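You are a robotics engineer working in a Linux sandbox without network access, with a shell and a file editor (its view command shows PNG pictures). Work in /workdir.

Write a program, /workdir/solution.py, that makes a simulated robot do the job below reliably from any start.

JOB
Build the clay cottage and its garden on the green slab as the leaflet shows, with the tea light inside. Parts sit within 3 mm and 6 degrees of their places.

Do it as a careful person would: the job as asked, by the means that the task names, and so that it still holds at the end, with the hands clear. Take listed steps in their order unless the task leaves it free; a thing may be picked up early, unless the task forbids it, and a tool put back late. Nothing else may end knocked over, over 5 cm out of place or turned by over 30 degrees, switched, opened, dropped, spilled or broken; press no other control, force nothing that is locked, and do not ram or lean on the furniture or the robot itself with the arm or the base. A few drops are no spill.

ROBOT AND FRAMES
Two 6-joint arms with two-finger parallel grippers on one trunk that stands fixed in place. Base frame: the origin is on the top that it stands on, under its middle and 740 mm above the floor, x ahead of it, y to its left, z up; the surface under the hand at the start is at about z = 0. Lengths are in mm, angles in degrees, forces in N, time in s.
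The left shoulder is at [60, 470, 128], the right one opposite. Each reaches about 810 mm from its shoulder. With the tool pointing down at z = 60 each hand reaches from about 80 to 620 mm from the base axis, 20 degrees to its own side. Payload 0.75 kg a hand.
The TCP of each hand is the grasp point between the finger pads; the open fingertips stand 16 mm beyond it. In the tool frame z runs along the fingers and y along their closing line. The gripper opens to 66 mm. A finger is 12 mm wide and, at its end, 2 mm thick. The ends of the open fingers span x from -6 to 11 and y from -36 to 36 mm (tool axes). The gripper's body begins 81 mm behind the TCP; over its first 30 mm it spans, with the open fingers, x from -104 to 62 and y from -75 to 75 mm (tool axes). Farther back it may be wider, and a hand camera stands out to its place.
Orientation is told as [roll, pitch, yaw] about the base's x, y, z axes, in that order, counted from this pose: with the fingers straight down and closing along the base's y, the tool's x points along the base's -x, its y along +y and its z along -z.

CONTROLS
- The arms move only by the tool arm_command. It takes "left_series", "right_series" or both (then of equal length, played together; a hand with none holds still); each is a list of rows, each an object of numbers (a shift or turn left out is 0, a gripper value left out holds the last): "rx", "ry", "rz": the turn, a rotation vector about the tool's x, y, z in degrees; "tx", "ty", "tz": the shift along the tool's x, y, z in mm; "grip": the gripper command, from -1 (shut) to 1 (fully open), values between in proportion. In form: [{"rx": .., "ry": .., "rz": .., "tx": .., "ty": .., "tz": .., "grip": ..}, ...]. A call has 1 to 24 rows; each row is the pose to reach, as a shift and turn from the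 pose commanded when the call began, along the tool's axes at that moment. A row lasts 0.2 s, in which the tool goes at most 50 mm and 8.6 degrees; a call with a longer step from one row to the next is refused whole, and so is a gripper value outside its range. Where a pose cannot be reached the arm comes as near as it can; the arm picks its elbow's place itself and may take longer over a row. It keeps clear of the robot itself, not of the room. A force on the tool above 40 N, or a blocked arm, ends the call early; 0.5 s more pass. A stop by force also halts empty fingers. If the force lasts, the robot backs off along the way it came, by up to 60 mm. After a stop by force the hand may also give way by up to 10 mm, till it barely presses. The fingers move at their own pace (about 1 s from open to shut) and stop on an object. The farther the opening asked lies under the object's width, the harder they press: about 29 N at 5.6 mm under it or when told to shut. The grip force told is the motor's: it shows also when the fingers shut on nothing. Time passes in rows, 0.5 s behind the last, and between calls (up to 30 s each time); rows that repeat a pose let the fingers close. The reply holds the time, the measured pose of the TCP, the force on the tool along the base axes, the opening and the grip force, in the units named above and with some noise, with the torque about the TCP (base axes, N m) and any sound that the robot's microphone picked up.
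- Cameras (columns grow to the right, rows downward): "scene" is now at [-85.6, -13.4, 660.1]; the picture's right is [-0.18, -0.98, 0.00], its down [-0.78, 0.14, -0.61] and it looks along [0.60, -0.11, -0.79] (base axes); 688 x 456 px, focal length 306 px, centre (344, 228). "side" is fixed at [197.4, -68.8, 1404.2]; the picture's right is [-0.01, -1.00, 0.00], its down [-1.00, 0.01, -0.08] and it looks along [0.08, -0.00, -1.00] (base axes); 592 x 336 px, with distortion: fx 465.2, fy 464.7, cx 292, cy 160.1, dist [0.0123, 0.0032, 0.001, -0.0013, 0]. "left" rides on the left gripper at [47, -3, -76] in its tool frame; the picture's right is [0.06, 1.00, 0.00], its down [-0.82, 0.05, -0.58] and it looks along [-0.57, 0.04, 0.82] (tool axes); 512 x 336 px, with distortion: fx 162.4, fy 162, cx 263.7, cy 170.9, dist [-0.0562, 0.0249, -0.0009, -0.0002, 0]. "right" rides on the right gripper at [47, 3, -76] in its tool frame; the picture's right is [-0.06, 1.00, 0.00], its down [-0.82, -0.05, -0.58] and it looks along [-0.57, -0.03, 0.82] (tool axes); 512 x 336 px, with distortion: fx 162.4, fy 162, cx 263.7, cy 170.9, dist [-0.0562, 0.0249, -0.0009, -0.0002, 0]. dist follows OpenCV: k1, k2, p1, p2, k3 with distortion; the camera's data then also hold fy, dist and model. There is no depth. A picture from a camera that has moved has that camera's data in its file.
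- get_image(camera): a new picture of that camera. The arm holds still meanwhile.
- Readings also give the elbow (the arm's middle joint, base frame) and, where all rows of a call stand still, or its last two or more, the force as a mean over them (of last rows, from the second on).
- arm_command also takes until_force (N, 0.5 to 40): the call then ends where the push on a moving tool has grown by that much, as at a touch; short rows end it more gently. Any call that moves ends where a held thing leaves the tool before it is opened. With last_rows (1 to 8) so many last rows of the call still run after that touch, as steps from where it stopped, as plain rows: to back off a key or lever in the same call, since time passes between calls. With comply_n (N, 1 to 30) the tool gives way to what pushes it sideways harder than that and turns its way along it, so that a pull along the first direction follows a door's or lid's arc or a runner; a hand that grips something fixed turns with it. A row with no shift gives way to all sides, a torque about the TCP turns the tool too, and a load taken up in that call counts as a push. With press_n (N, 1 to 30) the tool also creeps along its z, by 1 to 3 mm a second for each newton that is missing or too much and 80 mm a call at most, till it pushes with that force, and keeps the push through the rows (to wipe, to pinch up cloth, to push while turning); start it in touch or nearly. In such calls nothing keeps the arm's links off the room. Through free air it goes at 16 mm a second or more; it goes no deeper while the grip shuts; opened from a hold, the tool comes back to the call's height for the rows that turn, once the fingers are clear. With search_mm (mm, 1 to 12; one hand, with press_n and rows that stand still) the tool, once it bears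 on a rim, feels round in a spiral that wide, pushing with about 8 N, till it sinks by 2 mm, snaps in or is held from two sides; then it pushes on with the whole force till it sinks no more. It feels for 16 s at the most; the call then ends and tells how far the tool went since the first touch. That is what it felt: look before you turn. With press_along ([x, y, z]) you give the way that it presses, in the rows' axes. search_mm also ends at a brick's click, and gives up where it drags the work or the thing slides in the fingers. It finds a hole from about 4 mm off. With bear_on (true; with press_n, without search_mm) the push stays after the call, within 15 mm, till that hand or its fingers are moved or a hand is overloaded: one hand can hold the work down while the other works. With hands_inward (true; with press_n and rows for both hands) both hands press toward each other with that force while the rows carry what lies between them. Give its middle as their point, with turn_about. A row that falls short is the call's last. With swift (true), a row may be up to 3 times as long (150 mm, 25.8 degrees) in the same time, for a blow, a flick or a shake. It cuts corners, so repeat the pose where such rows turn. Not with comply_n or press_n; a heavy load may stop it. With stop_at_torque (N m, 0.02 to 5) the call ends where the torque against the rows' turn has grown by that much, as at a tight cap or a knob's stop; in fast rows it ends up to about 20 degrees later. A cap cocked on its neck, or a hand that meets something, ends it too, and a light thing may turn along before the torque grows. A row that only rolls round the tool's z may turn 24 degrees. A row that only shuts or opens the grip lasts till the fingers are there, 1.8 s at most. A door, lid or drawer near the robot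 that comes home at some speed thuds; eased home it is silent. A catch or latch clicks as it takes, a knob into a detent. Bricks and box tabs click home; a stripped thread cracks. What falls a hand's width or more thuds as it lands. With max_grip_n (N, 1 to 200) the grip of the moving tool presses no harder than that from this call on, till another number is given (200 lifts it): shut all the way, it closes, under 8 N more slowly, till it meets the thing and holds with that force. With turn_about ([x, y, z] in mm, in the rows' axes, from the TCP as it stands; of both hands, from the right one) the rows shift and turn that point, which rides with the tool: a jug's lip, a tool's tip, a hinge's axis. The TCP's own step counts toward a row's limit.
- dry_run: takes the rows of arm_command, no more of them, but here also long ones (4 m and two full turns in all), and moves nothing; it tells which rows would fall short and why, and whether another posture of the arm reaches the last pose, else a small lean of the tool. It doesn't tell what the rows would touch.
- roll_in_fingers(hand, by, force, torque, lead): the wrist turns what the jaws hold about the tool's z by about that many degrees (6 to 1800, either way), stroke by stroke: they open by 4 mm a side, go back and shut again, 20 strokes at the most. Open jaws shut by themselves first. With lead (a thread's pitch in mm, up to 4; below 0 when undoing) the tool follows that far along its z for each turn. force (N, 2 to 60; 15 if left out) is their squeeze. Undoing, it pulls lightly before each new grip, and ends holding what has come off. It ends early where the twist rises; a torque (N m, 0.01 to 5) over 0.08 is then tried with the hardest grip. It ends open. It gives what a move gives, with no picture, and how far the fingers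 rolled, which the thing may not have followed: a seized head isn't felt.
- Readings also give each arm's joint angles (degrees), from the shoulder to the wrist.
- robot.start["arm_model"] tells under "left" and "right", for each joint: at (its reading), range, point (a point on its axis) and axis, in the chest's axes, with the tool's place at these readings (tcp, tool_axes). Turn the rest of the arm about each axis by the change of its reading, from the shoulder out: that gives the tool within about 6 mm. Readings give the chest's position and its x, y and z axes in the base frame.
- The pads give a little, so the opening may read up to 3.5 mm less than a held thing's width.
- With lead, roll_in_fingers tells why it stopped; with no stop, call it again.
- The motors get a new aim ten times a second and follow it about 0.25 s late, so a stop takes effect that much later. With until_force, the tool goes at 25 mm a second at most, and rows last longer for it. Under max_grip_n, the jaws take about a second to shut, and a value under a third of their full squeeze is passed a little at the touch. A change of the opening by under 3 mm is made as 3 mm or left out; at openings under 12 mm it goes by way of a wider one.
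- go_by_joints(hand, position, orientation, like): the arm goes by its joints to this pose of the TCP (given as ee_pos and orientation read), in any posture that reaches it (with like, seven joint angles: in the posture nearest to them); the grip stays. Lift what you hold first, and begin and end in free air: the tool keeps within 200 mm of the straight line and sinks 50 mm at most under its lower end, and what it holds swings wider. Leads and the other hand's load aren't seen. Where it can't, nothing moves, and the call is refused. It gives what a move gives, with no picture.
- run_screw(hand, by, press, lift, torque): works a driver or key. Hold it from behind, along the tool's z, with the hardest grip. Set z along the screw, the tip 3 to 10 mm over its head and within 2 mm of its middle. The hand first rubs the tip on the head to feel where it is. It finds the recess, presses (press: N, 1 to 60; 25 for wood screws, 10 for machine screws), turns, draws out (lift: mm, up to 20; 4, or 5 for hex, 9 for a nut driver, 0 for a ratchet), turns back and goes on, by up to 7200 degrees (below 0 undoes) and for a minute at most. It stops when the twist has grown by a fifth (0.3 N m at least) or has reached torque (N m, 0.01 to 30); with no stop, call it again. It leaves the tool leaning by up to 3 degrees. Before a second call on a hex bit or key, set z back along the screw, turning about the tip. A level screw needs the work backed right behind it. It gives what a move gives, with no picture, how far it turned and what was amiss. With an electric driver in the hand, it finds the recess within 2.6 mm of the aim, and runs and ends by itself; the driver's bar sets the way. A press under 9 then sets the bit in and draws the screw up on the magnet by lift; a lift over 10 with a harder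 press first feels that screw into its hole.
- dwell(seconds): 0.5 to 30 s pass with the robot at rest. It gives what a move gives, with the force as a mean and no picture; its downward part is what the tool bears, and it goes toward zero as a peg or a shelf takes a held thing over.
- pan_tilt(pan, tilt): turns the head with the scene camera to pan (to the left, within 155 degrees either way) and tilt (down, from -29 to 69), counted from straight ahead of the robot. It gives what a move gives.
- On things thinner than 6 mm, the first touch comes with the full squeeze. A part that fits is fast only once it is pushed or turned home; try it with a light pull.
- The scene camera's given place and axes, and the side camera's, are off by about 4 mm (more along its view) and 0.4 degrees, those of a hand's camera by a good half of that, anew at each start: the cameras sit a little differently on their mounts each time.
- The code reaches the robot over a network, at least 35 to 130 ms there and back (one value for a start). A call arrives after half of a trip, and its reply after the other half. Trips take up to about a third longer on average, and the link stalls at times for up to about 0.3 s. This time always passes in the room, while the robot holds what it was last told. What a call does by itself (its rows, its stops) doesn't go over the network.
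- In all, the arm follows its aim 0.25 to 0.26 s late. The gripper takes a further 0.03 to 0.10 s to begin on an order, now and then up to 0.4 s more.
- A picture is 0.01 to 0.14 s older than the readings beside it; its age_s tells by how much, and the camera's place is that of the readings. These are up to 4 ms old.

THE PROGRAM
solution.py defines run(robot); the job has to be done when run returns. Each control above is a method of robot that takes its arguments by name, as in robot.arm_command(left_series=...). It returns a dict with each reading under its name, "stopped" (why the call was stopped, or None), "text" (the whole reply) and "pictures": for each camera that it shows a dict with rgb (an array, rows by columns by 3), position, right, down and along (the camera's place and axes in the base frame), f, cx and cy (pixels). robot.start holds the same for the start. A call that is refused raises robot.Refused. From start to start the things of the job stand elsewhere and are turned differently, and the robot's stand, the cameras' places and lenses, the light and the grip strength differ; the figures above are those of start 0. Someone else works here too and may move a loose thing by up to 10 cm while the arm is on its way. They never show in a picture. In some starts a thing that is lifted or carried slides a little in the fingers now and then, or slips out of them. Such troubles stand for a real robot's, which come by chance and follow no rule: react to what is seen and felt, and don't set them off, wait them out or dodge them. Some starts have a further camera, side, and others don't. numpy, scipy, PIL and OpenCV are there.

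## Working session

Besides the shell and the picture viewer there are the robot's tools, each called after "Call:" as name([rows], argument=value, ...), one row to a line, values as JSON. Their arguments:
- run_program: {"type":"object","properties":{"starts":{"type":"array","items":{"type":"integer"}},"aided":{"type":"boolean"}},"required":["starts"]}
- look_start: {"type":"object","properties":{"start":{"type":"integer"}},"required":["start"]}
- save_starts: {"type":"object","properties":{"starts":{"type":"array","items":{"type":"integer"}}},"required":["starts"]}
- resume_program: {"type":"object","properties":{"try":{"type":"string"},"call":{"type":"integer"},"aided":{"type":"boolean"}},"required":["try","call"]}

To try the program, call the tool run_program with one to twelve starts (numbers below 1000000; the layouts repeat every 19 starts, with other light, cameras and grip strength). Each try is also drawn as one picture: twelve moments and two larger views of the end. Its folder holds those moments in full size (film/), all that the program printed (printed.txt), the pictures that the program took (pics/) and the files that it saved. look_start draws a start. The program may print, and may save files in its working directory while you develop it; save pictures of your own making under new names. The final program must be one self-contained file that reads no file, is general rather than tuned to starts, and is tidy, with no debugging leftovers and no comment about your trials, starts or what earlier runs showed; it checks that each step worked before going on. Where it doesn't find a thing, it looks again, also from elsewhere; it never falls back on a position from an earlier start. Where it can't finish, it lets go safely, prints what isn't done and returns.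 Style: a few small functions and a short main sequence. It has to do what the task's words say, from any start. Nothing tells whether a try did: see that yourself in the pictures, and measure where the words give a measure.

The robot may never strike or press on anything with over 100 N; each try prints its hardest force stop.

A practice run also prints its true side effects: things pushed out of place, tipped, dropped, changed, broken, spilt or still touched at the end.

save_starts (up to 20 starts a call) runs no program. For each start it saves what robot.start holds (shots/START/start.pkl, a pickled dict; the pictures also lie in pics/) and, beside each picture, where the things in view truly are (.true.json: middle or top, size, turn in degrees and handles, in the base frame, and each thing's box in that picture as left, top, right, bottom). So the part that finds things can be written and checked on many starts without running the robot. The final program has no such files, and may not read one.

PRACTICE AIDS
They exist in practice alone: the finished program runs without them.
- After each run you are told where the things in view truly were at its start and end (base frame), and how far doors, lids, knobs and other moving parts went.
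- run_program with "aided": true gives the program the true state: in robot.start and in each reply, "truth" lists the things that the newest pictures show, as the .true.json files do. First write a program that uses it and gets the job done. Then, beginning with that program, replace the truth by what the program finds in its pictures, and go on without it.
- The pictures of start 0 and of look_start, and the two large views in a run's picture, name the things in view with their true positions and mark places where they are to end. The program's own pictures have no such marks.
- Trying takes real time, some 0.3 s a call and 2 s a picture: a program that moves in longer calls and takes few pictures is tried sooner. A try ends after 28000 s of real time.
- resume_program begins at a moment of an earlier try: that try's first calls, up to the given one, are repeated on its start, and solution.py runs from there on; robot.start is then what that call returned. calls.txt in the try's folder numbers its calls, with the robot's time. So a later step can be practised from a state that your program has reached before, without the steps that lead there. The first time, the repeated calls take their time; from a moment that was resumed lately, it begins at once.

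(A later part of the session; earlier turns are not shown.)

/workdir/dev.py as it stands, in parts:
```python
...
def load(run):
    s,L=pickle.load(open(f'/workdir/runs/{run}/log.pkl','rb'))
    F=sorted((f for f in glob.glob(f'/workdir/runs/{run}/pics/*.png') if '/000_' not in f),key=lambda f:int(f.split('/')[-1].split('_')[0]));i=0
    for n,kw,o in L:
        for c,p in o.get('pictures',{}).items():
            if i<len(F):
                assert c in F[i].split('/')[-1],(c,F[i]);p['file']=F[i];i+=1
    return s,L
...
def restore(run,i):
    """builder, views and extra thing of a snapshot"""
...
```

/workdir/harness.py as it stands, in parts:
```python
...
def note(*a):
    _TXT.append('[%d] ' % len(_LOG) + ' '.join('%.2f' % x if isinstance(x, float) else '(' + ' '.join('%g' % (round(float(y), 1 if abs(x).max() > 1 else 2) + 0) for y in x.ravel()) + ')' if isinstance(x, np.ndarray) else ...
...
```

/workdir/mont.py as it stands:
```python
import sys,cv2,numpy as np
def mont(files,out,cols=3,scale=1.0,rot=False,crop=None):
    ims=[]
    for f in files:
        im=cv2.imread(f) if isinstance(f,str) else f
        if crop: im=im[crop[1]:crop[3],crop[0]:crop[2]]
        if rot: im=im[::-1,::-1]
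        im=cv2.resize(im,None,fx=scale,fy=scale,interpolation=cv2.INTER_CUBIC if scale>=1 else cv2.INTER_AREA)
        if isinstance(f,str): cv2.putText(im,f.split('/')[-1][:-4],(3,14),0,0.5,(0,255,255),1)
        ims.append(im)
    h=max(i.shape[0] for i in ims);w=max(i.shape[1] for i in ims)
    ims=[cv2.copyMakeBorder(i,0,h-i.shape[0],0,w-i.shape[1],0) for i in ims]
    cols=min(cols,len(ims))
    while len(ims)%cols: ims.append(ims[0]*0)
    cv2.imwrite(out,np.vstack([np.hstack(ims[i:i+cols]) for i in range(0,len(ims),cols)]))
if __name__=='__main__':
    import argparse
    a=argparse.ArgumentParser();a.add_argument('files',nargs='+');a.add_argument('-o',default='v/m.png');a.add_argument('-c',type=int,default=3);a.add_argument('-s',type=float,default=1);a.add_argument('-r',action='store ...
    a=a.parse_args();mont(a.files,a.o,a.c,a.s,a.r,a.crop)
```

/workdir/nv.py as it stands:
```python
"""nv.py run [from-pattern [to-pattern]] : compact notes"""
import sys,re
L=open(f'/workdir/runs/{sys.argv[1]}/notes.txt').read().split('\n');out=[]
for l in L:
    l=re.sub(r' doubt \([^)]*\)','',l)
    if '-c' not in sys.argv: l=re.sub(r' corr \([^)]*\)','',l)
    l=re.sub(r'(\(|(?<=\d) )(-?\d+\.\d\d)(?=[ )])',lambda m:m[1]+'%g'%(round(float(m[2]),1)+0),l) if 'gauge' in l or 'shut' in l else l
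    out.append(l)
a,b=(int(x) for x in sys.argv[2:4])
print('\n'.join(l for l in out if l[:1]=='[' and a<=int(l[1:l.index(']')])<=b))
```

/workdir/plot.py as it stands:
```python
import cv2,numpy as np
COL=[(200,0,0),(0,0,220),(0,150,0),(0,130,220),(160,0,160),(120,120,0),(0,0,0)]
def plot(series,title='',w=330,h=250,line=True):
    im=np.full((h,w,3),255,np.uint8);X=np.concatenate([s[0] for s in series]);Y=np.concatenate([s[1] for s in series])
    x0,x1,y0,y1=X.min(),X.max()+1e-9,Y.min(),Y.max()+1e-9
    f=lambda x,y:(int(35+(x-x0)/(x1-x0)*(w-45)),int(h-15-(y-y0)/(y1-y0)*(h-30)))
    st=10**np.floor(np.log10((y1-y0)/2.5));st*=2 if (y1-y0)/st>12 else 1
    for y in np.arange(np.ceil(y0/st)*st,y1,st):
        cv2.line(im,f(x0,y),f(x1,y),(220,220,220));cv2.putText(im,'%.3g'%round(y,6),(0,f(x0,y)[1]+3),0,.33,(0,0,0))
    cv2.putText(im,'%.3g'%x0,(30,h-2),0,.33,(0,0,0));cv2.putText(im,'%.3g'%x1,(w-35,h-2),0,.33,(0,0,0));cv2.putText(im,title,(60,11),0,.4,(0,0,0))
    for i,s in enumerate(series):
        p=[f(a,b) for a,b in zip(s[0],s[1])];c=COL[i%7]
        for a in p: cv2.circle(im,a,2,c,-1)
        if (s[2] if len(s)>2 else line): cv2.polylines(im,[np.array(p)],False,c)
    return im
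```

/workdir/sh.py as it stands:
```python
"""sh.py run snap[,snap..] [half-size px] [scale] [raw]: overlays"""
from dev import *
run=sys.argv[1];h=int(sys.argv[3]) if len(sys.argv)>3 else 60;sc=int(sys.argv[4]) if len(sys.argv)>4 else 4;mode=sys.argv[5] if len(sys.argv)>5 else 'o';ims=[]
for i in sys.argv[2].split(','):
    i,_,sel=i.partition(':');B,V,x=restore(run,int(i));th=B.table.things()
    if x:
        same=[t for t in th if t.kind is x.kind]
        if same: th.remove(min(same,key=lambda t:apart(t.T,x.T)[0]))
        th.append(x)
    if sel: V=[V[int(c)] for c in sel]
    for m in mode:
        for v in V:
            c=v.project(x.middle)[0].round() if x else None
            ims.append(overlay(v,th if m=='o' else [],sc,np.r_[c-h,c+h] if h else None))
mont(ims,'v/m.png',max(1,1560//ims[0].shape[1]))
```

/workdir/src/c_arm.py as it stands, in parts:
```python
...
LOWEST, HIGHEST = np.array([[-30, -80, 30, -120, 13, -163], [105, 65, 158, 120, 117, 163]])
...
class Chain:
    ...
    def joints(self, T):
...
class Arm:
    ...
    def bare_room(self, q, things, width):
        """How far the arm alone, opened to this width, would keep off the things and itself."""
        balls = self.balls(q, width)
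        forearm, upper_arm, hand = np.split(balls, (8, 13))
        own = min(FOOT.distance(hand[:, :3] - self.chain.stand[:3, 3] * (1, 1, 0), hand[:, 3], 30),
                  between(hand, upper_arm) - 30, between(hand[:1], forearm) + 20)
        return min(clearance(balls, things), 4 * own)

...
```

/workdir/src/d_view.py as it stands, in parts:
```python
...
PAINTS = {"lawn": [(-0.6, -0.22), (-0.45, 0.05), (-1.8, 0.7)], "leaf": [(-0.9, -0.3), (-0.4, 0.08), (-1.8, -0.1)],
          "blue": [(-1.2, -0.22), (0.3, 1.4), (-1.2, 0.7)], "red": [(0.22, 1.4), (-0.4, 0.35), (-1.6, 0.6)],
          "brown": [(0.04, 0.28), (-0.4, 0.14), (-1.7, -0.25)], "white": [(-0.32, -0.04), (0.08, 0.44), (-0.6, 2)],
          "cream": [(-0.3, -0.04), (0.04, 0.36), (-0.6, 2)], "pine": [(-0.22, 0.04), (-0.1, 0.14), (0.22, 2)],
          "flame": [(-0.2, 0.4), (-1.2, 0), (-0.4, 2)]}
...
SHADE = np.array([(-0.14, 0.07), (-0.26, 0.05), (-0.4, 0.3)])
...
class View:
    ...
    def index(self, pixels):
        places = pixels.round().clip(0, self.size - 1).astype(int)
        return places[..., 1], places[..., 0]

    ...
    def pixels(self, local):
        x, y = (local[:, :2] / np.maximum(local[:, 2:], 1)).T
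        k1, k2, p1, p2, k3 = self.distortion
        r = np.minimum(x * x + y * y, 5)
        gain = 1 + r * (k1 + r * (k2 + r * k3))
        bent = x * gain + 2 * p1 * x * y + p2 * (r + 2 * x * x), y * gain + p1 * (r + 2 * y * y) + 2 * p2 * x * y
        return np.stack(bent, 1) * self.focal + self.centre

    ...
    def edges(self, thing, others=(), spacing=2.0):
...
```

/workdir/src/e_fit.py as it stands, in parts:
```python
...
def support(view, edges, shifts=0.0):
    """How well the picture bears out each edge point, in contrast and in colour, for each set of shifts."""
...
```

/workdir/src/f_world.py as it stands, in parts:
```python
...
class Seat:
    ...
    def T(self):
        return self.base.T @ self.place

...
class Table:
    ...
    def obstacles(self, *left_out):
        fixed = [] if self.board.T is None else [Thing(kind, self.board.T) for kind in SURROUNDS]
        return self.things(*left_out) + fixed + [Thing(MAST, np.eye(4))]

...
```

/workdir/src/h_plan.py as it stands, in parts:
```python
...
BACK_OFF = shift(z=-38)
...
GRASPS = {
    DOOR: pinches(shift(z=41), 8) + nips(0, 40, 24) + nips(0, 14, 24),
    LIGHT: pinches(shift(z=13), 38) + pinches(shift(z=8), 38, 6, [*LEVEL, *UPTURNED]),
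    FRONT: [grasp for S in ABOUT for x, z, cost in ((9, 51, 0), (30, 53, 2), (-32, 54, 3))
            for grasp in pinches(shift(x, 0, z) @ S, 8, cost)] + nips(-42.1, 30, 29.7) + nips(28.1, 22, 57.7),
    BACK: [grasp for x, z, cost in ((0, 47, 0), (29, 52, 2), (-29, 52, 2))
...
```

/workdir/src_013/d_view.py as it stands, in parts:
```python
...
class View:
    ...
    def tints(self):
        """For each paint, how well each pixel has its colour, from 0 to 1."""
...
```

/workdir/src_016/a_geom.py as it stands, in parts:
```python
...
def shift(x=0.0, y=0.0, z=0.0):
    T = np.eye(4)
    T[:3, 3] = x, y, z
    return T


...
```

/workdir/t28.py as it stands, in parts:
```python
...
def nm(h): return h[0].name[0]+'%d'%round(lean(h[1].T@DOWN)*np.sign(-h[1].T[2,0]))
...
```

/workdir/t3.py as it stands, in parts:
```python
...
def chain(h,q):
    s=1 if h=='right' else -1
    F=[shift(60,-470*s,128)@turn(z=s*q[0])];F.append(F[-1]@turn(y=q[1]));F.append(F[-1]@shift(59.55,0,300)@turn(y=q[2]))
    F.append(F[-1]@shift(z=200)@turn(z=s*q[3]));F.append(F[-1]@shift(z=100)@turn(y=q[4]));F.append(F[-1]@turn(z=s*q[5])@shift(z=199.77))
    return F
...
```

```bash
cd /workdir && python rep.py <<'EOF'
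<<<< src/d_view.py
        self.image, self.T, self.balls = picture["rgb"].astype(np.float32), T, np.reshape(balls, (-1, 4))
====
        self.image, self.T, self.balls = picture["rgb"], T, np.reshape(balls, (-1, 4))
>>>>
<<<<
        self.tint = functools.cache(self.tint)
====
        self.tints = {}
>>>>
<<<<
        soft = cv2.GaussianBlur(self.image, (0, 0), 0.7) + 8
====
        soft = cv2.GaussianBlur(np.float32(self.image), (0, 0), 0.7) + 8
>>>>
<<<<
        if " or " in paint:
...
        return np.maximum(0.8 * tint, self.tint(paint)) if shaded else tint
====
        if (paint, shaded) not in self.tints:
            tint = self.tint(paint) if shaded else 0
            for one in paint.split(" or "):
                low, high = np.float32((PAINTS[one] + shaded * SHADE).T + self.wood)
                inside = (0.5 + np.minimum(self.tones - low, high - self.tones) / np.float32([0.06, 0.06, 0.2])).clip(0, 1)
                tint = np.maximum(tint, inside[..., 0] * inside[..., 1] * inside[..., 2] * (0.8 if shaded else 1))
            self.tints[paint, shaded] = np.float16(tint * (self.mask == 0))
        return self.tints[paint, shaded]
>>>>
<<<<
        return self.image @ np.float32(2.2 * np.eye(3) - 1.4 * np.outer(wood, wood))
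====
        return cv2.transform(np.float32(self.image), 2.2 * np.eye(3) - 1.4 * np.outer(wood, wood))
>>>>
<<<<
        slopes = np.array([np.linalg.norm(gx * np.cos(a) + gy * np.sin(a), axis=2) for a in np.arange(8) * np.pi / 8])
...
        return 1.3 * excess / (excess + 8) * (self.mask == 0)
====
        angles = np.float32(np.arange(8) * np.pi / 8)
        slopes = np.sqrt([cv2.transform((gx * np.cos(a) + gy * np.sin(a)) ** 2, np.ones((1, 3))) for a in angles])
        excess = (slopes - 0.7 * np.roll(slopes, 4, 0) - 1).clip(0)
        return np.float16(1.3 * excess / (excess + 8) * (self.mask == 0))
>>>>
<<<< src/e_fit.py
    contrast, colour = support(view, edges, shifts)
    return ((0.3 + 0.7 * contrast) * colour - 0.3).sum(-1)
====
    batches = (support(view, edges, shifts[i:i + 100]) for i in range(0, len(shifts), 100))
    return np.concatenate([((0.3 + 0.7 * contrast) * colour - 0.3).sum(-1) for contrast, colour in batches])
>>>>
<<<<
    shifts = np.array([view.pixels(local @ T[:3, :3]) for T in turns]) - edges.pixels
====
    shifts = np.array([np.float16(view.pixels(local @ T[:3, :3]) - edges.pixels) for T in turns])
>>>>
<<<<
        tint = view.tint(kind.paint).copy()
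====
        tint = np.float32(view.tint(kind.paint))
>>>>
<<<< harness.py
        note('real', time.time() - t, 'cpu', time.process_time() - c, *[x for kv in _REAL.items() for x in kv])
====
        note('real', time.time() - t, 'cpu', time.process_time() - c, 'rss', __import__('resource').getrusage(0).ru_maxrss // 1024, *[x for kv in _REAL.items() for x in kv])
>>>>
EOF
python t30.py | awk 'NR%3==1'; python nv.py 017_start22 605 1000 | grep -v "stand merit" | cut -c1-150 | head -120
```

```text
base (98, 98)
stand (194, 194) 23
cal (282, 283) 40
locate (313, 251) 75
refresh (313, 252) 84
inspect (313, 252) 95
route (313, 256) 99
locate (313, 256) 109
refresh (313, 257) 121
[611] refresh sl89 ra93 bl91 ba60 do58 ga45 ga42 do45 ro68 tr45 fe55 cr88 te45 ch29 to74 to57 to58 #99
[611] ==== FILL crown
[618] locate crown (329 -200.3 26.4) 0.00 0.12 from (336.2 -197.8 30.1) #100
[618] TROUBLE the crown is not where it was seen
[622] refresh sl89 ra93 bl91 ba61 do58 ga45 ga42 do45 ro68 tr45 fe56 te45 ch29 to74 to57 to59
[622] spot crown (404.1 -156.2 30.1) 0.00 0.89 (21.5 21.3 -4.6 -5.8 -5.1) #101
[622] ==== FILL crown
[629] locate crown (404.3 -156.4 30.8) 0.00 0.60 from (404.1 -156.2 30.1) #102
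[629] route right 40 (0 0 19) seat
[632] recheck (0.12 -0.23 -0.5 0 0 0) 0.66 #103
[636] at grasp (0.06 -0.46 0 -0.01 -0.01 0.14)
[637] shut 45.50 (0.6 0.2 0.6 -0.1 0.2 0.1)
[643] gauge slip (1.1 -0.1 -1.7 0 7 0) merit 0.58 off (-1.5 0 32.1 -0.3 7.5 0) #104
[647] over gate 14
[649] gauge slip (-0.3 0.2 -0.4 0 0 0) merit 0.66 off (0.4 -0.2 16.8 -0.1 0.4 0) #105
[650] at (0.3 -0.3 15.7)
[653] gauge slip (-0.1 0.1 0.1 0 0 0) merit 0.67 off (1.5 -1.1 15.4 -0.2 0.1 0) #106
[653] at (1.5 -1.1 15.4)
[659] over gate 14
[661] gauge slip (0 -0.2 0.2 0 0 0) merit 0.67 off (0.7 -0.6 16.1 0.1 0.2 0) #107
[662] at (3.8 -1.2 15.8)
[665] gauge slip (0 0 0 0 0 0) merit 0.68 off (1.3 -1.9 15 -0.8 -1.2 0) #108
[665] at (1.3 -1.9 15)
[670] over gate 14
[672] gauge slip (0 0.1 0 0 0 0) merit 0.68 off (0.3 -1.6 15.9 0.5 0.8 0) #109
[673] at (3 -2.3 15.4)
[676] gauge slip (-0.1 -0.1 0.1 0 0 0) merit 0.70 off (2.1 -3.1 14.6 -0.2 -1 0) #110
[676] at (2.1 -3.1 14.6)
[678] over gate 14
[680] gauge slip (0.1 0 -0.1 0 0 0) merit 0.69 off (-0.1 -0.3 16 -0.3 0.5 0) #111
[681] at (2.7 -0.7 15.3)
[684] gauge slip (0 0.1 0.3 0 0 0) merit 0.69 off (-0.3 -0.8 3 -1.4 0.1 0) #112
[684] at (-0.3 -0.8 3)
[687] gauge slip (0.1 0.1 -0.1 0 0 0) merit 0.69 off (0.5 -0.4 2.8 0.3 0 0) #113
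[687] at (0.5 -0.4 2.8)
[690] gauge slip (-0.1 0.1 0.1 0 0 0) merit 0.66 off (1 -0.8 1 -2.3 -0.6 0) #114
[690] at (1 -0.8 1)
[693] gauge slip (0.2 0 -0.3 0 0 0) merit 0.65 off (1.4 -0.8 1.1 -2.6 -0.5 0) #115
[693] at (1.4 -0.8 1.1)
[697] inspect 0.69 (1.7 4.1 -0.1 0 0 0) #116
[704] locate crown (443.4 34.2 83.6) 0.00 0.61 from (444.2 34.4 83.9) #117
[710] refresh sl89 ra94 bl91 ba62 do59 ga45 ga43 do45 ro69 tr45 fe55 cr75 te45 ch29 to74 to57 to59 #118
[710] ==== FILL crown
[717] locate crown (443.5 34 83.4) 0.00 0.63 from (443.4 34.2 83.6) #119
[717] route right 40 (0 0 19) seat
[720] recheck (-0.08 0.18 0.22 0 0 0) 0.68 #120
[723] at grasp (-0.17 0.14 0.4 0.5 -0.09 0.19)
[724] shut 46.40 (2 1.1 2.4 0.1 0.4 0.4)
[730] gauge slip (1.8 0 -4.8 0 7 0) merit 0.40 off (-4.1 -3.9 31.6 3.5 6.5 0) #121
[733] over gate 14
[735] gauge slip (-1 0.5 2.1 0 0 0) merit 0.71 off (2.6 -0.7 15.4 0.3 0.1 0) #122
[736] at (2.7 0.6 15.7)
[739] gauge slip (-0.1 -0.1 0 0 0 0) merit 0.70 off (-1 0.2 11.7 1.1 -1 0) #123
[739] at (-1 0.2 11.7)
[744] over gate 14
[746] gauge slip (-0.3 0.1 0.5 0 0 0) merit 0.74 off (2 -0.8 17.6 -1.2 1.2 0) #124
[747] at (2.1 -1.4 15.5)
[750] gauge slip (0.4 -0.1 -0.4 0 0 0) merit 0.72 off (0.1 -1 14.8 -1.9 -1.2 0) #125
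[750] at (0.1 -1 14.8)
[756] over gate 14
[758] gauge slip (0 -0.1 0 0 0 0) merit 0.71 off (0.5 -1.5 15.9 1.5 0.6 0) #126
[759] at (2.5 -1.4 15.5)
[762] gauge slip (-0.1 0.1 0.2 0 0 0) merit 0.72 off (-2 0.1 5.8 -0.9 -1.2 0) #127
[762] at (-2 0.1 5.8)
[765] gauge slip (-0.4 0 0.5 0 0 0) merit 0.72 off (0.6 -0.4 4.4 -2.5 -0.4 0) #128
[765] at (0.6 -0.4 4.4)
[768] gauge slip (0 -0.1 0 0 0 0) merit 0.72 off (1.5 -0.4 3.6 -2 -1 0) #129
[768] at (1.5 -0.4 3.6)
[771] gauge slip (0.1 0.1 0.1 0 0 0) merit 0.68 off (2.3 -0.3 0.2 -1.1 -0.4 0) #130
[771] at (2.3 -0.3 0.2)
[775] inspect 0.66 (-0.7 5 -1.7 0 0 0) #131
[782] locate crown (444 33.5 83.7) 5.90 0.65 from (444.6 34 83.4) #132
[788] refresh sl89 ra93 bl91 ba63 do58 ga45 ga44 do45 ro70 tr45 fe55 cr77 te45 ch29 to73 to57 to58 #133
[788] ==== FILL crown
[795] locate crown (443.8 33.2 83.7) 0.00 0.63 from (444 33.5 83.7) #134
[795] route right 40 (0 0 19) seat
[798] recheck (-0.05 0.15 0.15 0 0 0) 0.70 #135
[805] at grasp (0.61 0.18 0.93 -0.03 0.09 -0.01)
[806] shut 45.80 (2.2 0 2.1 0.1 0.1 0)
[812] gauge slip (2.2 0.3 -3.9 0 7 0) merit 0.45 off (-2.5 -7.2 34.2 4.7 8.1 0) #136
[815] over gate 14
[817] gauge slip (-0.9 0 1.3 0 0 0) merit 0.75 off (1.1 -2.4 16.4 0.3 0.1 0) #137
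[818] at (0.6 -0.8 15.3)
[821] gauge slip (-0.2 0 0.3 0 0 0) merit 0.74 off (2.8 -0.4 14.9 -0.9 0.5 0) #138
[821] at (2.8 -0.4 14.9)
[826] over gate 14
[828] gauge slip (-0.1 0.1 0.1 0 0 0) merit 0.75 off (-0.3 -0.3 16.7 0.3 -0.3 0) #139
[829] at (1.3 -1.4 15.2)
[832] gauge slip (0 0 0.1 0 0 0) merit 0.76 off (0.9 -2.2 14.4 -1.7 -1.3 0) #140
[832] at (0.9 -2.2 14.4)
[839] over gate 14
[841] gauge slip (0.3 0 -0.4 0 0 0) merit 0.77 off (1 -2.3 17.9 1.5 0.4 0) #141
[842] at (2.2 -1.3 15.2)
[845] gauge slip (-0.2 -0.1 0.3 0 0 0) merit 0.76 off (0.5 0.7 14.6 -3 -1.2 0) #142
[845] at (0.5 0.7 14.6)
[852] over gate 14
[854] gauge slip (0 -0.1 -0.1 0 0 0) merit 0.73 off (2.4 -4.2 18.8 2.1 0.9 0) #143
[855] at (2.7 -2 15.2)
[858] gauge slip (-0.1 0.1 0 0 0 0) merit 0.77 off (2.2 -3.6 14.5 1 -0.9 0) #144
[858] at (2.2 -3.6 14.5)
[861] over gate 14
[863] gauge slip (0.1 -0.1 -0.1 0 0 0) merit 0.73 off (0.2 -0.3 16.1 -1.7 0 0) #145
[864] at (1.5 0.2 15.1)
[867] gauge slip (-0.2 -0.1 0.3 0 0 0) merit 0.76 off (0.2 0.4 14.6 -3.5 -1.5 0) #146
[867] at (0.2 0.4 14.6)
[868] TROUBLE the crown doesn't go in
[873] refresh sl87 ra93 bl91 ba66 do62 ga45 ga46 do45 ro72 tr45 fe54 cr73 te45 ch29 to74 to57 to58 #147
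[873] ==== FILL crown
[873] route right 47 (0 0 15) seat
[878] gauge slip (-0.2 0 0.6 0 0 0) merit 0.59 off (-4.5 0 12.6 2.3 0.4 0) #148
[882] over gate 14
[884] gauge slip (-0.1 0.1 -0.2 0 0 0) merit 0.66 off (3.8 -2.5 19.2 1 1.1 0) #149
[885] at (1 -1.5 15.2)
[888] gauge slip (0.1 0 -0.3 0 0 0) merit 0.59 off (0.8 -0.9 14.3 -1.4 -0.3 0) #150
[888] at (0.8 -0.9 14.3)
[891] over gate 14
[893] gauge slip (-0.1 0 0 0 0 0) merit 0.63 off (-0.3 -2.3 16.6 0.3 0.2 0) #151
[894] at (1.7 -3 14.8)
[897] gauge slip (-0.1 0 0.2 0 0 0) merit 0.63 off (0.4 -3.1 14.1 -0.4 -1.6 0) #152
[897] at (0.4 -3.1 14.1)
```

```bash
cd /workdir && cat > ins.py <<'EOF'
"""ins.py kind run..: insertion traces"""
import sys,re
for r in sys.argv[2:]:
    r=r.split('/')[-1];k=None;o=''
    for l in open(f'runs/{r}/notes.txt'):
        if '==== FILL' in l: k=l.split('FILL ')[1].strip()
        if not k or not re.fullmatch(sys.argv[1],k): continue
        if '] route' in l: o+='\n'+r[9:]+' '+k[:5]+' '+re.sub(r' \(.*?\)| seat| route','',l.strip()).replace('right ','r').replace('left ','l')+':'
        if 'over gate' in l: o+=' G'+l.split()[-1]
        if '] at (' in l: o+=' '+','.join('%g'%round(float(x),1 if i==2 else 0) for i,x in enumerate(l[l.index('(')+1:l.index(')')].split())).replace('-0,','0,')
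        if 'inspect' in l: o+=' I('+' '.join(l[l.index('(')+1:].split()[:3])+')'
        if 'TROUBLE' in l: o+=' !!'+l.split('TROUBLE')[1].strip()
    print(o.strip())
EOF
python ins.py '.*' runs/017_start{23,28,35} | cut -c1-420; python sh.py 017_start23 155 0 1 o
```

```text
23 tea l [85] r0: G6 2,2,6.8 0,0,1.6 0,0,0.9 I(0.14 0.05 0.48)
23 door [132] l15: G16 0,0,7.8 1,0,8 G5 0,0,0.2 -1,0,0.9 0,0,0.5 I(-0.12 0.22 0.4)
23 back  [183] l15: G11 0,1,9.2 1,0,5.5 0,0,-0.3 I(0.5 0.48 -0.23)
23 doorw [234] l15: G49 1,-2,46.1 -1,-2,46.7 G49 -1,0,44.4 -2,0,44.7 G11 1,0,7.3 0,0,7.6 0,0,0.3 I(-0.27 -0.39 -0.15)
23 gable [299] l60: G51 1,1,41 1,2,41.6 G20 -2,-1,19.2 1,1,16.6 -1,0,1.9 0,-1,-0.1 I(-0.5 -0.86 -0.35)
23 gable [362] l15: G51 1,0,46.2 1,0,46.7 G20 0,0,16.7 0,1,12.5 0,-1,-0.5 I(0.35 -0.74 -0.52)
23 roof [415] r15: G40 2,-1,37.7 2,3,30.9 G6 1,-1,5.2 0,0,2 1,1,-0.2 I(0.64 0.62 -0.46)
23 chimn [476] r30: G12 1,0,12.8 0,0,6.7 0,0,2.5 0,0,0.3 I(-0.19 -0.58 0.26)
23 trunk [526] r30: G14 0,3,13.8 0,0,10.2 0,0,0.5 I(0.07 0.44 -0.29)
23 crown [574] r40: G14 0,0,13.9 1,2,14 G14 2,1,13.7 0,0,7.7 1,0,4 2,0,1.3 3,0,0.6 I(-0.8 -1 0)
23 fence [635] r40 > l50: G12 1,3,11.7 2,2,12.1 G12 0,1,10.6 0,0,3.2 0,1,-0.4 I(0.56 0.53 -0.04)
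23 toads [712] r40 l15: G12 0,-3,11.9 0,1,5.3 0,0,1.1 0,0,-0.5 I(0.41 -0.35 -0.39)
23 toads [766] l30: G12 3,3,11 3,4,11.1 G12 0,1,9.9 2,1,4.5 2,0,0.4 I(0.15 -0.38 -0.93)
23 toads [823] r40: G12 -1,-2,14.4 0,1,10.4 G12 0,-1,10.1 0,0,1.7 0,0,-0.4 I(0.06 0.01 -0.3)
23 toads [885] r30: !!the right arm was stopped: None
23 toads [907] r-15: G12 0,0,9.3 1,3,14.8 G12 0,1,6.8 0,1,6.7 1,1,-0.4 I(0.3 1 -0.4) !!the chimney is not where it was seen
23 chimn [1000] r160 > l15: !!the chimney has moved !!the chimney is not where it was seen !!the chimney is not where it was seen !!the chimney is not where it was seen !!the chimney is not where it was seen !!the chimney is not where it was seen !!the chimney is not where it was seen !!the chimney is not where it was seen !!the chimney is not where it was seen
28 tea l [86] r0: G6 0,0,2.7 1,0,2.4 1,0,0.8 I(1 0.1 0.6)
28 door [135] r30: G16 0,-3,17.1 1,-3,17 G16 0,0,10.8 2,0,10.2 G5 -1,0,3.7 0,0,0.6 0,0,0.7 I(0.37 -0.29 0.42)
28 back  [202] l30: G11 1,1,10.8 0,0,7.4 0,0,2.7 0,0,0.1 I(0.13 0.19 -0.14)
28 doorw [255] l30: G49 -1,2,45.5 -1,2,45.4 G11 -1,0,10.9 -2,1,10.4 G11 -1,0,8.9 0,0,2.8 0,0,0.8 I(-0.26 -0.51 -0.15)
28 gable [324] r50: G51 0,0,47.5 0,0,46.9 G20 2,0,18.3 2,0,17.7 G20 1,0,16 1,0,16.2 1,1,0.3 I(0.63 0.79 -0.15)
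28 gable [393] r40: G51 0,0,47.2 0,0,47.5 G20 0,0,15 0,0,15.5 1,0,-0.1 I(0.74 -0.25 -0.27)
28 roof [444] r15: G40 -1,-1,36.4 0,-3,35.9 G6 2,1,4.3 2,-1,1.5 1,0,-0.1 I(1.1 -0.6 -0.1)
28 chimn [504] r15: G12 -1,0,10.3 0,0,2.6 0,-1,0.6 I(-0.16 -0.83 0.31)
28 trunk [549] r30: G14 0,0,9.5 0,0,9.5 0,0,-0.1 I(0.11 -0.02 -0.11)
28 crown [594] r30: G14 1,0,8.2 2,-1,9.2 1,0,-0.3 I(1.4 -0.5 -0.3)
28 fence [636] r50 > l40: G12 1,0,10.3 1,0,5.9 0,0,2.2 1,0,-0.2 I(0.76 -0.1 -0.1)
28 toads [706] l30: G12 0,1,8.3 0,0,8.5 1,0,-0.4 I(0.9 0.9 -0.3)
28 toads [752] r-120 > l-15: G12 1,-1,15.4 -2,-3,12.6 G12 0,0,0.5 1,1,0 1,1,-0.8 I(0.8 1 -0.6)
28 toads [825] r-30: G12 1,1,10.1 0,1,10.6 G12 0,0,8.5 0,0,8.3 0,0,1.2 0,1,-0.5 I(-0.14 0.45 -0.22)
35 tea l [85] l0: G6 2,-1,6.5 3,-2,6.6 G6 1,0,0.2 1,0,0.5 0,0,0.6 I(-0.12 0.19 0.82)
35 door [142] l15: G16 0,-2,16.3 2,1,14.8 G16 2,1,15 3,1,15 G16 1,2,15.2 2,1,15.3 G16 3,2,15 4,1,15.1 G16 2,1,15.1 2,1,15.1 !!the door doesn't go in
35 door [220] l16: G16 0,1,14.3 1,0,13 G5 2,1,0.1 0,0,0.8 -1,0,0.6 I(-0.53 0.12 0.77)
35 back  [263] l15: G11 0,0,5.7 0,-1,6.1 0,0,-0.1 I(0.2 0.1 -0.1)
35 doorw [307] l15: G49 0,1,46.6 -1,1,44.2 G11 0,0,7.3 0,0,7.5 0,0,-0.1 I(-0.1 -0.38 -0.17)
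35 gable [368] l30: G51 0,0,46.5 -1,0,46.7 G20 0,-1,19.8 1,0,14.1 1,-1,0.6 I(0.8 -1.1 -0.3)
35 gable [425] l15: G51 -1,-1,49 1,1,45.4 G20 -1,0,15.2 -1,0,15.7 0,-1,-0.2 I(0 -1.2 -0.5)
35 roof [479] r30: G40 0,0,38.9 -1,2,36.4 G6 0,0,1.2 -1,1,1.1 -2,1,-0.2 I(-1.4 0.8 -0.3) !!no grasp brings the chimney to its place !!no grasp brings the chimney to its place !!no grasp brings the chimney to its place !!no grasp brings the chimney to its place !!no grasp brings the chimney to its place !!no grasp brings the chimney to its place !!no grasp brings the chimney to its place !!no grasp brings the chimney 
```

View /workdir/v/m.png

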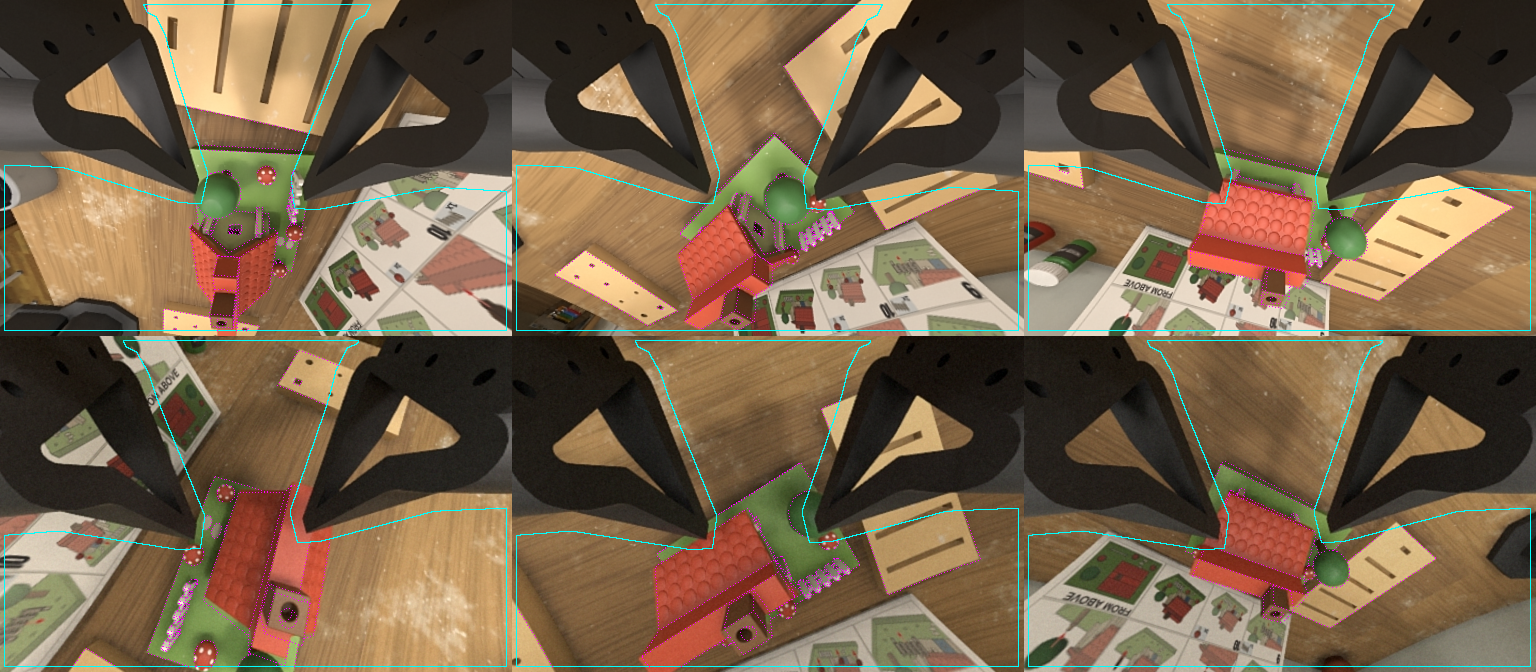

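```bash
cd /workdir && python nv.py 017_start35 142 250 -c | grep -v "stand merit\|\] at (" | sed 's/gauge slip/g/; s/merit//' | cut -c1-150; python - <<'EOF'
from dev import *
s,L=load('017_start35')
for i in range(160,182):
    n,kw,o=L[i]
    d=[t for t in o.get('truth',[]) if 'clay door' in t['name']]
    if n=='arm_command': print(i+1,len(list(kw.values())[0]),np.array(list(list(kw.values())[0][-1].values())),o['left_ee_pos'],o['left_contact_force'])
    elif kw.get('camera')=='left': print('     ',d[0]['centre'],d[0]['tilt'],d[0]['yaw'])
EOF
```

```text
[142] locate door (255.6 233.1 43.2) 0.54 0.63 from (256 233.7 42) #14
[142] route left 15 (0 0 41) seat
[147] recheck (-0.19 0.74 -0.28 0.19 -0.21 0.24) 0.73 #15
[150] at grasp (-0.17 -0.27 0.19 -0.15 -0.05 -0.18)
[151] shut 6.90 (-0.1 -1 1.4 0 0.2 -0.3)
[158] g (-1.6 1.7 0.3 -2 1.1 -4.7)  0.72 off (0.8 -0.2 27.3 0.4 1.5 4.9) corr (-0.1 -0.1 0.1 0 0.1 0) #16
[164] over gate 16
[166] g (0.7 -0.2 0 0.4 -1.6 1.3)  0.71 off (-2.1 -0.4 18.6 -0.1 -1.4 -1.2) corr (-0.1 -0.1 -0.2 0 0.1 0) #17
[170] g (0.3 -0.5 0.4 0.5 0.2 -0.6)  0.73 off (1.8 0.7 14.8 -0.1 -0.5 0.5) corr (-0.1 0 -0.2 -0.1 0.1 0) #18
[176] over gate 16
[178] g (0.2 0.4 -0.8 -0.7 0.5 -0.6)  0.72 off (-2.5 0.8 20 0.5 0.7 1.1) corr (-0.1 -0.1 -0.1 0 0.1 0) #19
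[182] g (0 -0.4 0.6 0.7 -0.4 -2)  0.72 off (2.8 0.8 15 -1.1 -1 2.2) corr (-0.1 -0.1 0 0 0.1 0) #20
[185] over gate 16
[187] g (0.3 0.6 -0.3 -0.6 0.2 0.9)  0.58 off (0 -0.4 20.1 0.8 0 -0.7) corr (0 -0.1 -0.2 -0.1 0.1 0) #21
[191] g (-0.2 -0.7 0.2 0.5 0.1 -0.7)  0.54 off (2.1 1 15.3 -0.4 -0.7 0.7) corr (-0.2 0 -0.2 -0.1 0 0) #22
[197] over gate 16
[199] g (-0.2 0.4 -0.3 -0.5 -0.4 0.8)  0.61 off (-0.7 0.5 18.8 0.6 -0.3 -0.6) corr (-0.1 -0.2 -0.1 0 0 0) #23
[203] g (0.7 -0.5 0 0.7 1.2 -1.1)  0.72 off (4.5 1 15.1 -0.5 0.1 1.7) corr (-0.3 0 0 -0.1 0.1 0) #24
[207] over gate 16
[209] g (0.1 0.4 -0.5 -0.7 0.1 1.2)  0.61 off (-0.9 0.4 19.6 1 0.1 -0.8) corr (-0.2 -0.1 -0.2 0 0.1 0) #25
[213] g (0.2 -0.5 0.2 0.7 0.3 -1.5)  0.69 off (2.5 0.9 15.1 -0.7 -0.4 2) corr (-0.1 -0.1 0.1 0 0.1 0) #26
[214] TROUBLE the door doesn't go in
[220] refresh sl86 ra88 bl86 ba64 do62 ga62 ga61 do78 ro82 tr67 fe52 cr88 te81 ch65 to54 to55 to53 #27
[220] ==== FILL door
[220] route left 16 (0 -1 40) seat
[225] g (-0.5 -0.1 -0.6 0.3 -1.9 6.7)  0.77 off (-4.3 -3.3 21 0.4 -0.7 -6.4) corr (0.1 -0.1 -0.1 0 0.1 0) #28
[230] over gate 16
[232] g (0.1 -0.4 -0.2 0.4 0 0.3)  0.77 off (-1.7 -1.6 19.7 -0.4 0.2 -0.2) corr (0.1 0.1 -0.2 0 0.1 0) #29
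[236] g (-0.2 -0.1 0.1 0.1 -0.4 -0.3)  0.80 off (1 0.3 13 0.1 -0.7 0.1) corr (0 0.1 0 0 0 0) #30
[238] over gate 5
[240] g (-0.3 -0.1 1.4 0.5 1.7 -0.7)  0.76 off (-0.3 0.2 7.5 -0.6 1.7 0.6) corr (0.1 0.1 -0.1 0 0 0) #31
[243] g (1 0.1 -0.6 -0.4 0.8 0.8)  0.76 off (0.1 0.2 0.8 0.8 0.9 -0.8) corr (0 0 -0.1 0 0 0) #32
[246] g (1.4 -0.8 -0.5 1.1 1.9 -1.1)  0.76 off (-1 -0.2 0.6 -1.2 1.6 0.7) corr (0.1 0 0.1 -0.1 0 0) #33
[250] inspect 0.77 (-0.53 0.12 0.77 -0.35 0.64 0.19) #34
161 3 [ -3.19  -0.46 -11.4   -0.84  -0.58  -0.03] [347.4, 49.5, 87.6] [4.1, -5.8, 0.5]
162 3 [-0.33  0.18 -1.37 -0.28  0.02  0.01] [347.5, 49.8, 88.1] [2.6, -3.4, -1.7]
163 3 [-0.79 -0.13 -1.01 -0.17 -0.05  0.11] [348.3, 50.9, 88.1] [3.0, -4.2, -2.3]
164 3 [-1.87 -0.61 -0.7   0.11 -0.59  0.26] [347.5, 50.4, 88.7] [1.2, -3.0, -1.7]
      [346.0, 47.0, 58.0] 1 -95.0
167 10 [ 2.33  0.67 16.14  0.46  2.47 -1.58] [345.8, 47.8, 86.7] [-3.5, 4.9, 1.1]
168 21 [-0.78  0.54 -7.27 -0.73 -0.74  0.24] [348.5, 45.8, 85.1] [4.0, -5.7, 1.8]
      [347.0, 42.0, 55.0] 0 -94.0
171 6 [ -6.59  -0.97 -15.19  -0.55  -0.23   0.79] [346.4, 47.7, 94.9] [0.0, 0.6, -2.9]
172 3 [ 6.8  -0.59 16.79  0.75  1.17 -0.55] [347.5, 47.4, 93.7] [-0.3, 1.0, 1.6]
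173 3 [ 0.7  -0.27  2.33  0.16  0.05 -0.24] [347.3, 46.0, 91.0] [0.5, -1.2, 1.5]
174 3 [ 2.32 -0.42  0.04  0.43  0.35  0.21] [346.3, 46.7, 90.3] [0.2, -1.1, 1.4]
175 3 [ 0.91  1.08 -1.01 -0.21  0.09 -0.45] [346.2, 46.9, 90.0] [0.9, -1.5, 1.5]
176 3 [-0.12  1.04 -2.21 -0.32 -0.16 -0.05] [348.0, 49.3, 89.3] [2.2, -2.7, 1.1]
      [347.0, 46.0, 59.0] 0 -94.0
179 9 [ 2.13  1.02 12.24  0.7  -0.75  0.8 ] [349.2, 46.5, 85.2] [0.6, -0.1, 7.6]
180 21 [-3.4   0.29 -9.02 -0.86 -0.74  0.35] [349.0, 45.3, 85.3] [3.2, -4.2, 3.0]
      [347.0, 41.0, 55.0] 1 -94.0
```

```bash
cd /workdir && python nv.py 017_start35 526 540; python nv.py 017_start23 878 907 | cut -c1-200;  python nv.py 017_start23 983 1030| cut -c1-200; python nv.py 017_start22 1008 1026 | cut -c1-200; cat > t29.py <<'EOF'
from t28 import *
B,V,p=restore('017_start35',84);W=B.table;W.parts[10].T=None;a=B.arms[1];th=W.obstacles(p);print(p.T)
for g in GRASPS[p.kind]:
    R=[]
    for S in p.kind.turns:
        tool=p.T@S@g.T;Q=np.array([a.chain.joints(T) for T in (tool, shift(z=30) @ tool, tool @ BACK_OFF, tool @ shift(z=-18))])
        m=np.minimum(Q-LOWEST,HIGHEST-Q).min(0);r=[a.bare_room(q,th,g.openings[-1]) for q in Q];R.append((min(m.min(),min(r)),m.round(),np.array(r).round(1),Q[0].round()))
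    b=max(R,key=lambda r:r[0])
    if b[0]>-15: print(nm((a,g)),*b[1:])
EOF
python t29.py; python sh.py 017_start35 84 60 3 o; cp v/m.png v/a.png; python sh.py 017_start23 157,159 60 3 o; python -c "
import cv2;from mont import mont
mont([cv2.imread('v/a.png'),cv2.imread('v/m.png')],'v/m.png',1)"
```

```text
[531] refresh sl90 ra85 bl86 ba45 do31 ga53 ga51 do30 ro76 tr67 fe52 cr88 te45 ch64 to55 to54 to48 #83
[531] ==== FILL chimney
[538] locate chimney (565.2 -323.5 9.6) 90.57 0.67 from (564.9 -323.2 10) #84
[538] TROUBLE no grasp brings the chimney to its place
[878] refresh sl89 ra91 bl89 ba32 do35 ga54 ga42 do45 ro66 tr37 fe54 cr59 te45 ch28 to34 to45 to59 #142
[878] ==== FILL toadstool
[885] locate toadstool (195.3 -440.3 18.5) 0.16 0.75 from (198.2 -446.6 17.6) #143
[885] route right 30 (0 0 26) seat
[891] recheck (0.53 -0.12 0.16 -0.25 -0.21 -0.32) 0.80 #144
[891] TEXT None | right hand out of reach, approached as far as the arm can: row 5 (row 5: the arm would meet the robot's body; short by 7.0 mm and 0.0 degrees)
[892] TROUBLE the right arm was stopped: None
[899] refresh sl89 ra91 bl89 ba32 do34 ga54 ga41 do45 ro66 tr37 fe54 cr59 te45 ch27 to34 to45 to72 #145
[899] ==== FILL toadstool
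[903] TEXT None | right hand out of reach, approached as far as the arm can: row 5 (row 5: the arm would meet the robot's body; short by 8.0 mm and 3.0 degrees)
[907] locate toadstool (195.6 -440.4 18.6) 0.70 0.74 from (195.7 -440.4 18.7) #146
[907] route right -15 (0 0 26) seat
[983] review chimney (-3.2 -0.1 0.1 -0.1 0.1 0.6) 107.51 (0.61 0.61 0.5 0.37 0.5 0.53)
[983] review crown (-1.2 -1.6 -0.4 0 0 0) 129.88 (0.72 0.64 0.76 0.7 0.65 0.76)
[983] review fence (0.11 0.71 -0.25 0.58 0 0.09) 324.64 (0.62 0.67 0.65 0.72 0.64 0.45)
[983] review toadstool (-0.6 0 -1.1 -0.4 0.2 0) 55.62 (0.79 0.53 0.68 0.75 0.66 0.72)
[983] review toadstool (-0.7 1.3 -1 2 0.2 0) 42.31 (0.81 0.73 0.45 0.71 0.6 0.45)
[983] review toadstool (-0.5 0.5 -0.5 -0.2 1.4 0) 27.89 (0.63 0.45 0.45 0.78 0.52 0.49) #155
[984] refresh sl89 ra91 bl89 ba29 do42 ga45 ga42 do45 ro63 tr37 fe53 cr56 te45 ch26 to34 to45 to45
[984] spot chimney (15.6 -583.3 10) 90.00 0.44 (0.5 0.2 0.5 -1.6 3 -11.5) #156
[984] ==== FILL chimney
[990] locate chimney (-15.5 -604.3 46.9) 91.67 0.28 from (15.6 -583.3 10) #157
[990] TROUBLE the chimney is not where it was seen
[993] refresh sl89 ra91 bl89 ba29 do41 ga45 ga41 do45 ro60 tr37 fe53 cr57 te45 to34 to56 to45
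[993] spot chimney (260.5 -565.6 16) 180.00 0.44 (2 1.1 -0.7 2.3 -0.1 -10.8) #158
[993] ==== FILL chimney
[1000] locate chimney (290.3 -596.5 0.6) 178.62 0.36 from (260.5 -565.6 16) #159
[1000] route right 160 (0 0 6) > left 15 (0 0 22) seat
[1005] recheck (-0.01 0.11 0.01 0.14 -0.16 0.09) 0.28 #160
[1005] TROUBLE the chimney has moved
[1009] refresh sl89 ra91 bl89 ba28 do41 ga45 ga41 do45 ro60 tr37 fe53 cr56 te45 ch24 to34 to56 to45
[1009] spot chimney (455.2 6 45) 180.00 0.48 (1.2 1.6 -0.5 1.1 -2.2 -11.2) #161
[1009] ==== FILL chimney
[1017] locate chimney (427.3 -34.3 79.1) 76.42 0.22 from (455.2 6 45) #162
[1017] TROUBLE the chimney is not where it was seen
[1020] refresh sl89 ra91 bl89 ba29 do41 ga45 ga42 do45 ro60 tr37 fe53 cr57 te45 to34 to57 to45
[1020] spot chimney (263 -558.5 16) 0.00 0.43 (1.2 0.5 0.1 -0.5 3.7 -11.3) #163
[1020] ==== FILL chimney
[1027] locate chimney (268.3 -564.2 14.3) 2.48 0.33 from (263 -558.5 16) #164
[1027] TROUBLE the chimney is not where it was seen
[1010] locate fence (377.3 -353 36.1) 0.16 0.61 from (378.4 -354.1 35.8) #172
[1010] route right 0 (0 0 30) seat
[1014] recheck (-0.22 0.31 -0.15 -0.04 0.03 -0.19) 0.80 #173
[1018] at grasp (0.33 -0.56 -0.17 0.29 -0.15 0.13)
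[1019] shut 4.90 (-0.7 0 0.1 0.1 -0.3 0)
[1023] TEXT None | left hand out of reach, approached as far as the arm can: row 18 (row 18: the arm would meet the other arm; short by 15.0 mm and 2.0 degrees)
[1024] TEXT None | left hand out of reach, approached as far as the arm can: row 1 (row 1: the arm would meet the other arm; short by 16.0 mm and 1.0 degrees)
[[   0.94   -0.02    0.34  559.71]
 [   0.34   -0.02   -0.94 -308.48]
 [   0.03    1.     -0.01    9.71]
 [   0.      0.      0.      1.  ]]
r-100 [ 49.  24.  36. 112.  41.  75.] [-1.3  9.  14.3  9.3] [ 19.  41.  69.  -8.  70. -87.]
r-80 [ 40.  23.  33. 107.  38.  61.] [-0.9  0.1  2.6 -0.6] [  11.   42.   66.   13.   73. -102.]
r85 [ 41.  24.  34. 112.  39.  82.] [-1.8  1.7  5.4  1.1] [12. 41. 67.  8. 72. 81.]
r100 [ 48.  24.  36. 112.  41.  71.] [-0.1  8.5 13.7  8.6] [18. 41. 68. -8. 70. 92.]
r120 [57. 22. 35. 91. 37. 54.] [-3.1 11.  18.5  7.3] [ 27.  43.  68. -29.  75. 109.]
r140 [63. 15. 31. 73. 28. 44.] [-7.2  7.  13.8  2.7] [ 33.  50.  65. -47.  84. 119.]
r-120 [58. 21. 35. 91. 37. 90.] [-3.1 11.2 18.7  7.1] [ 28.  44.  68. -29.  75. -70.]
```

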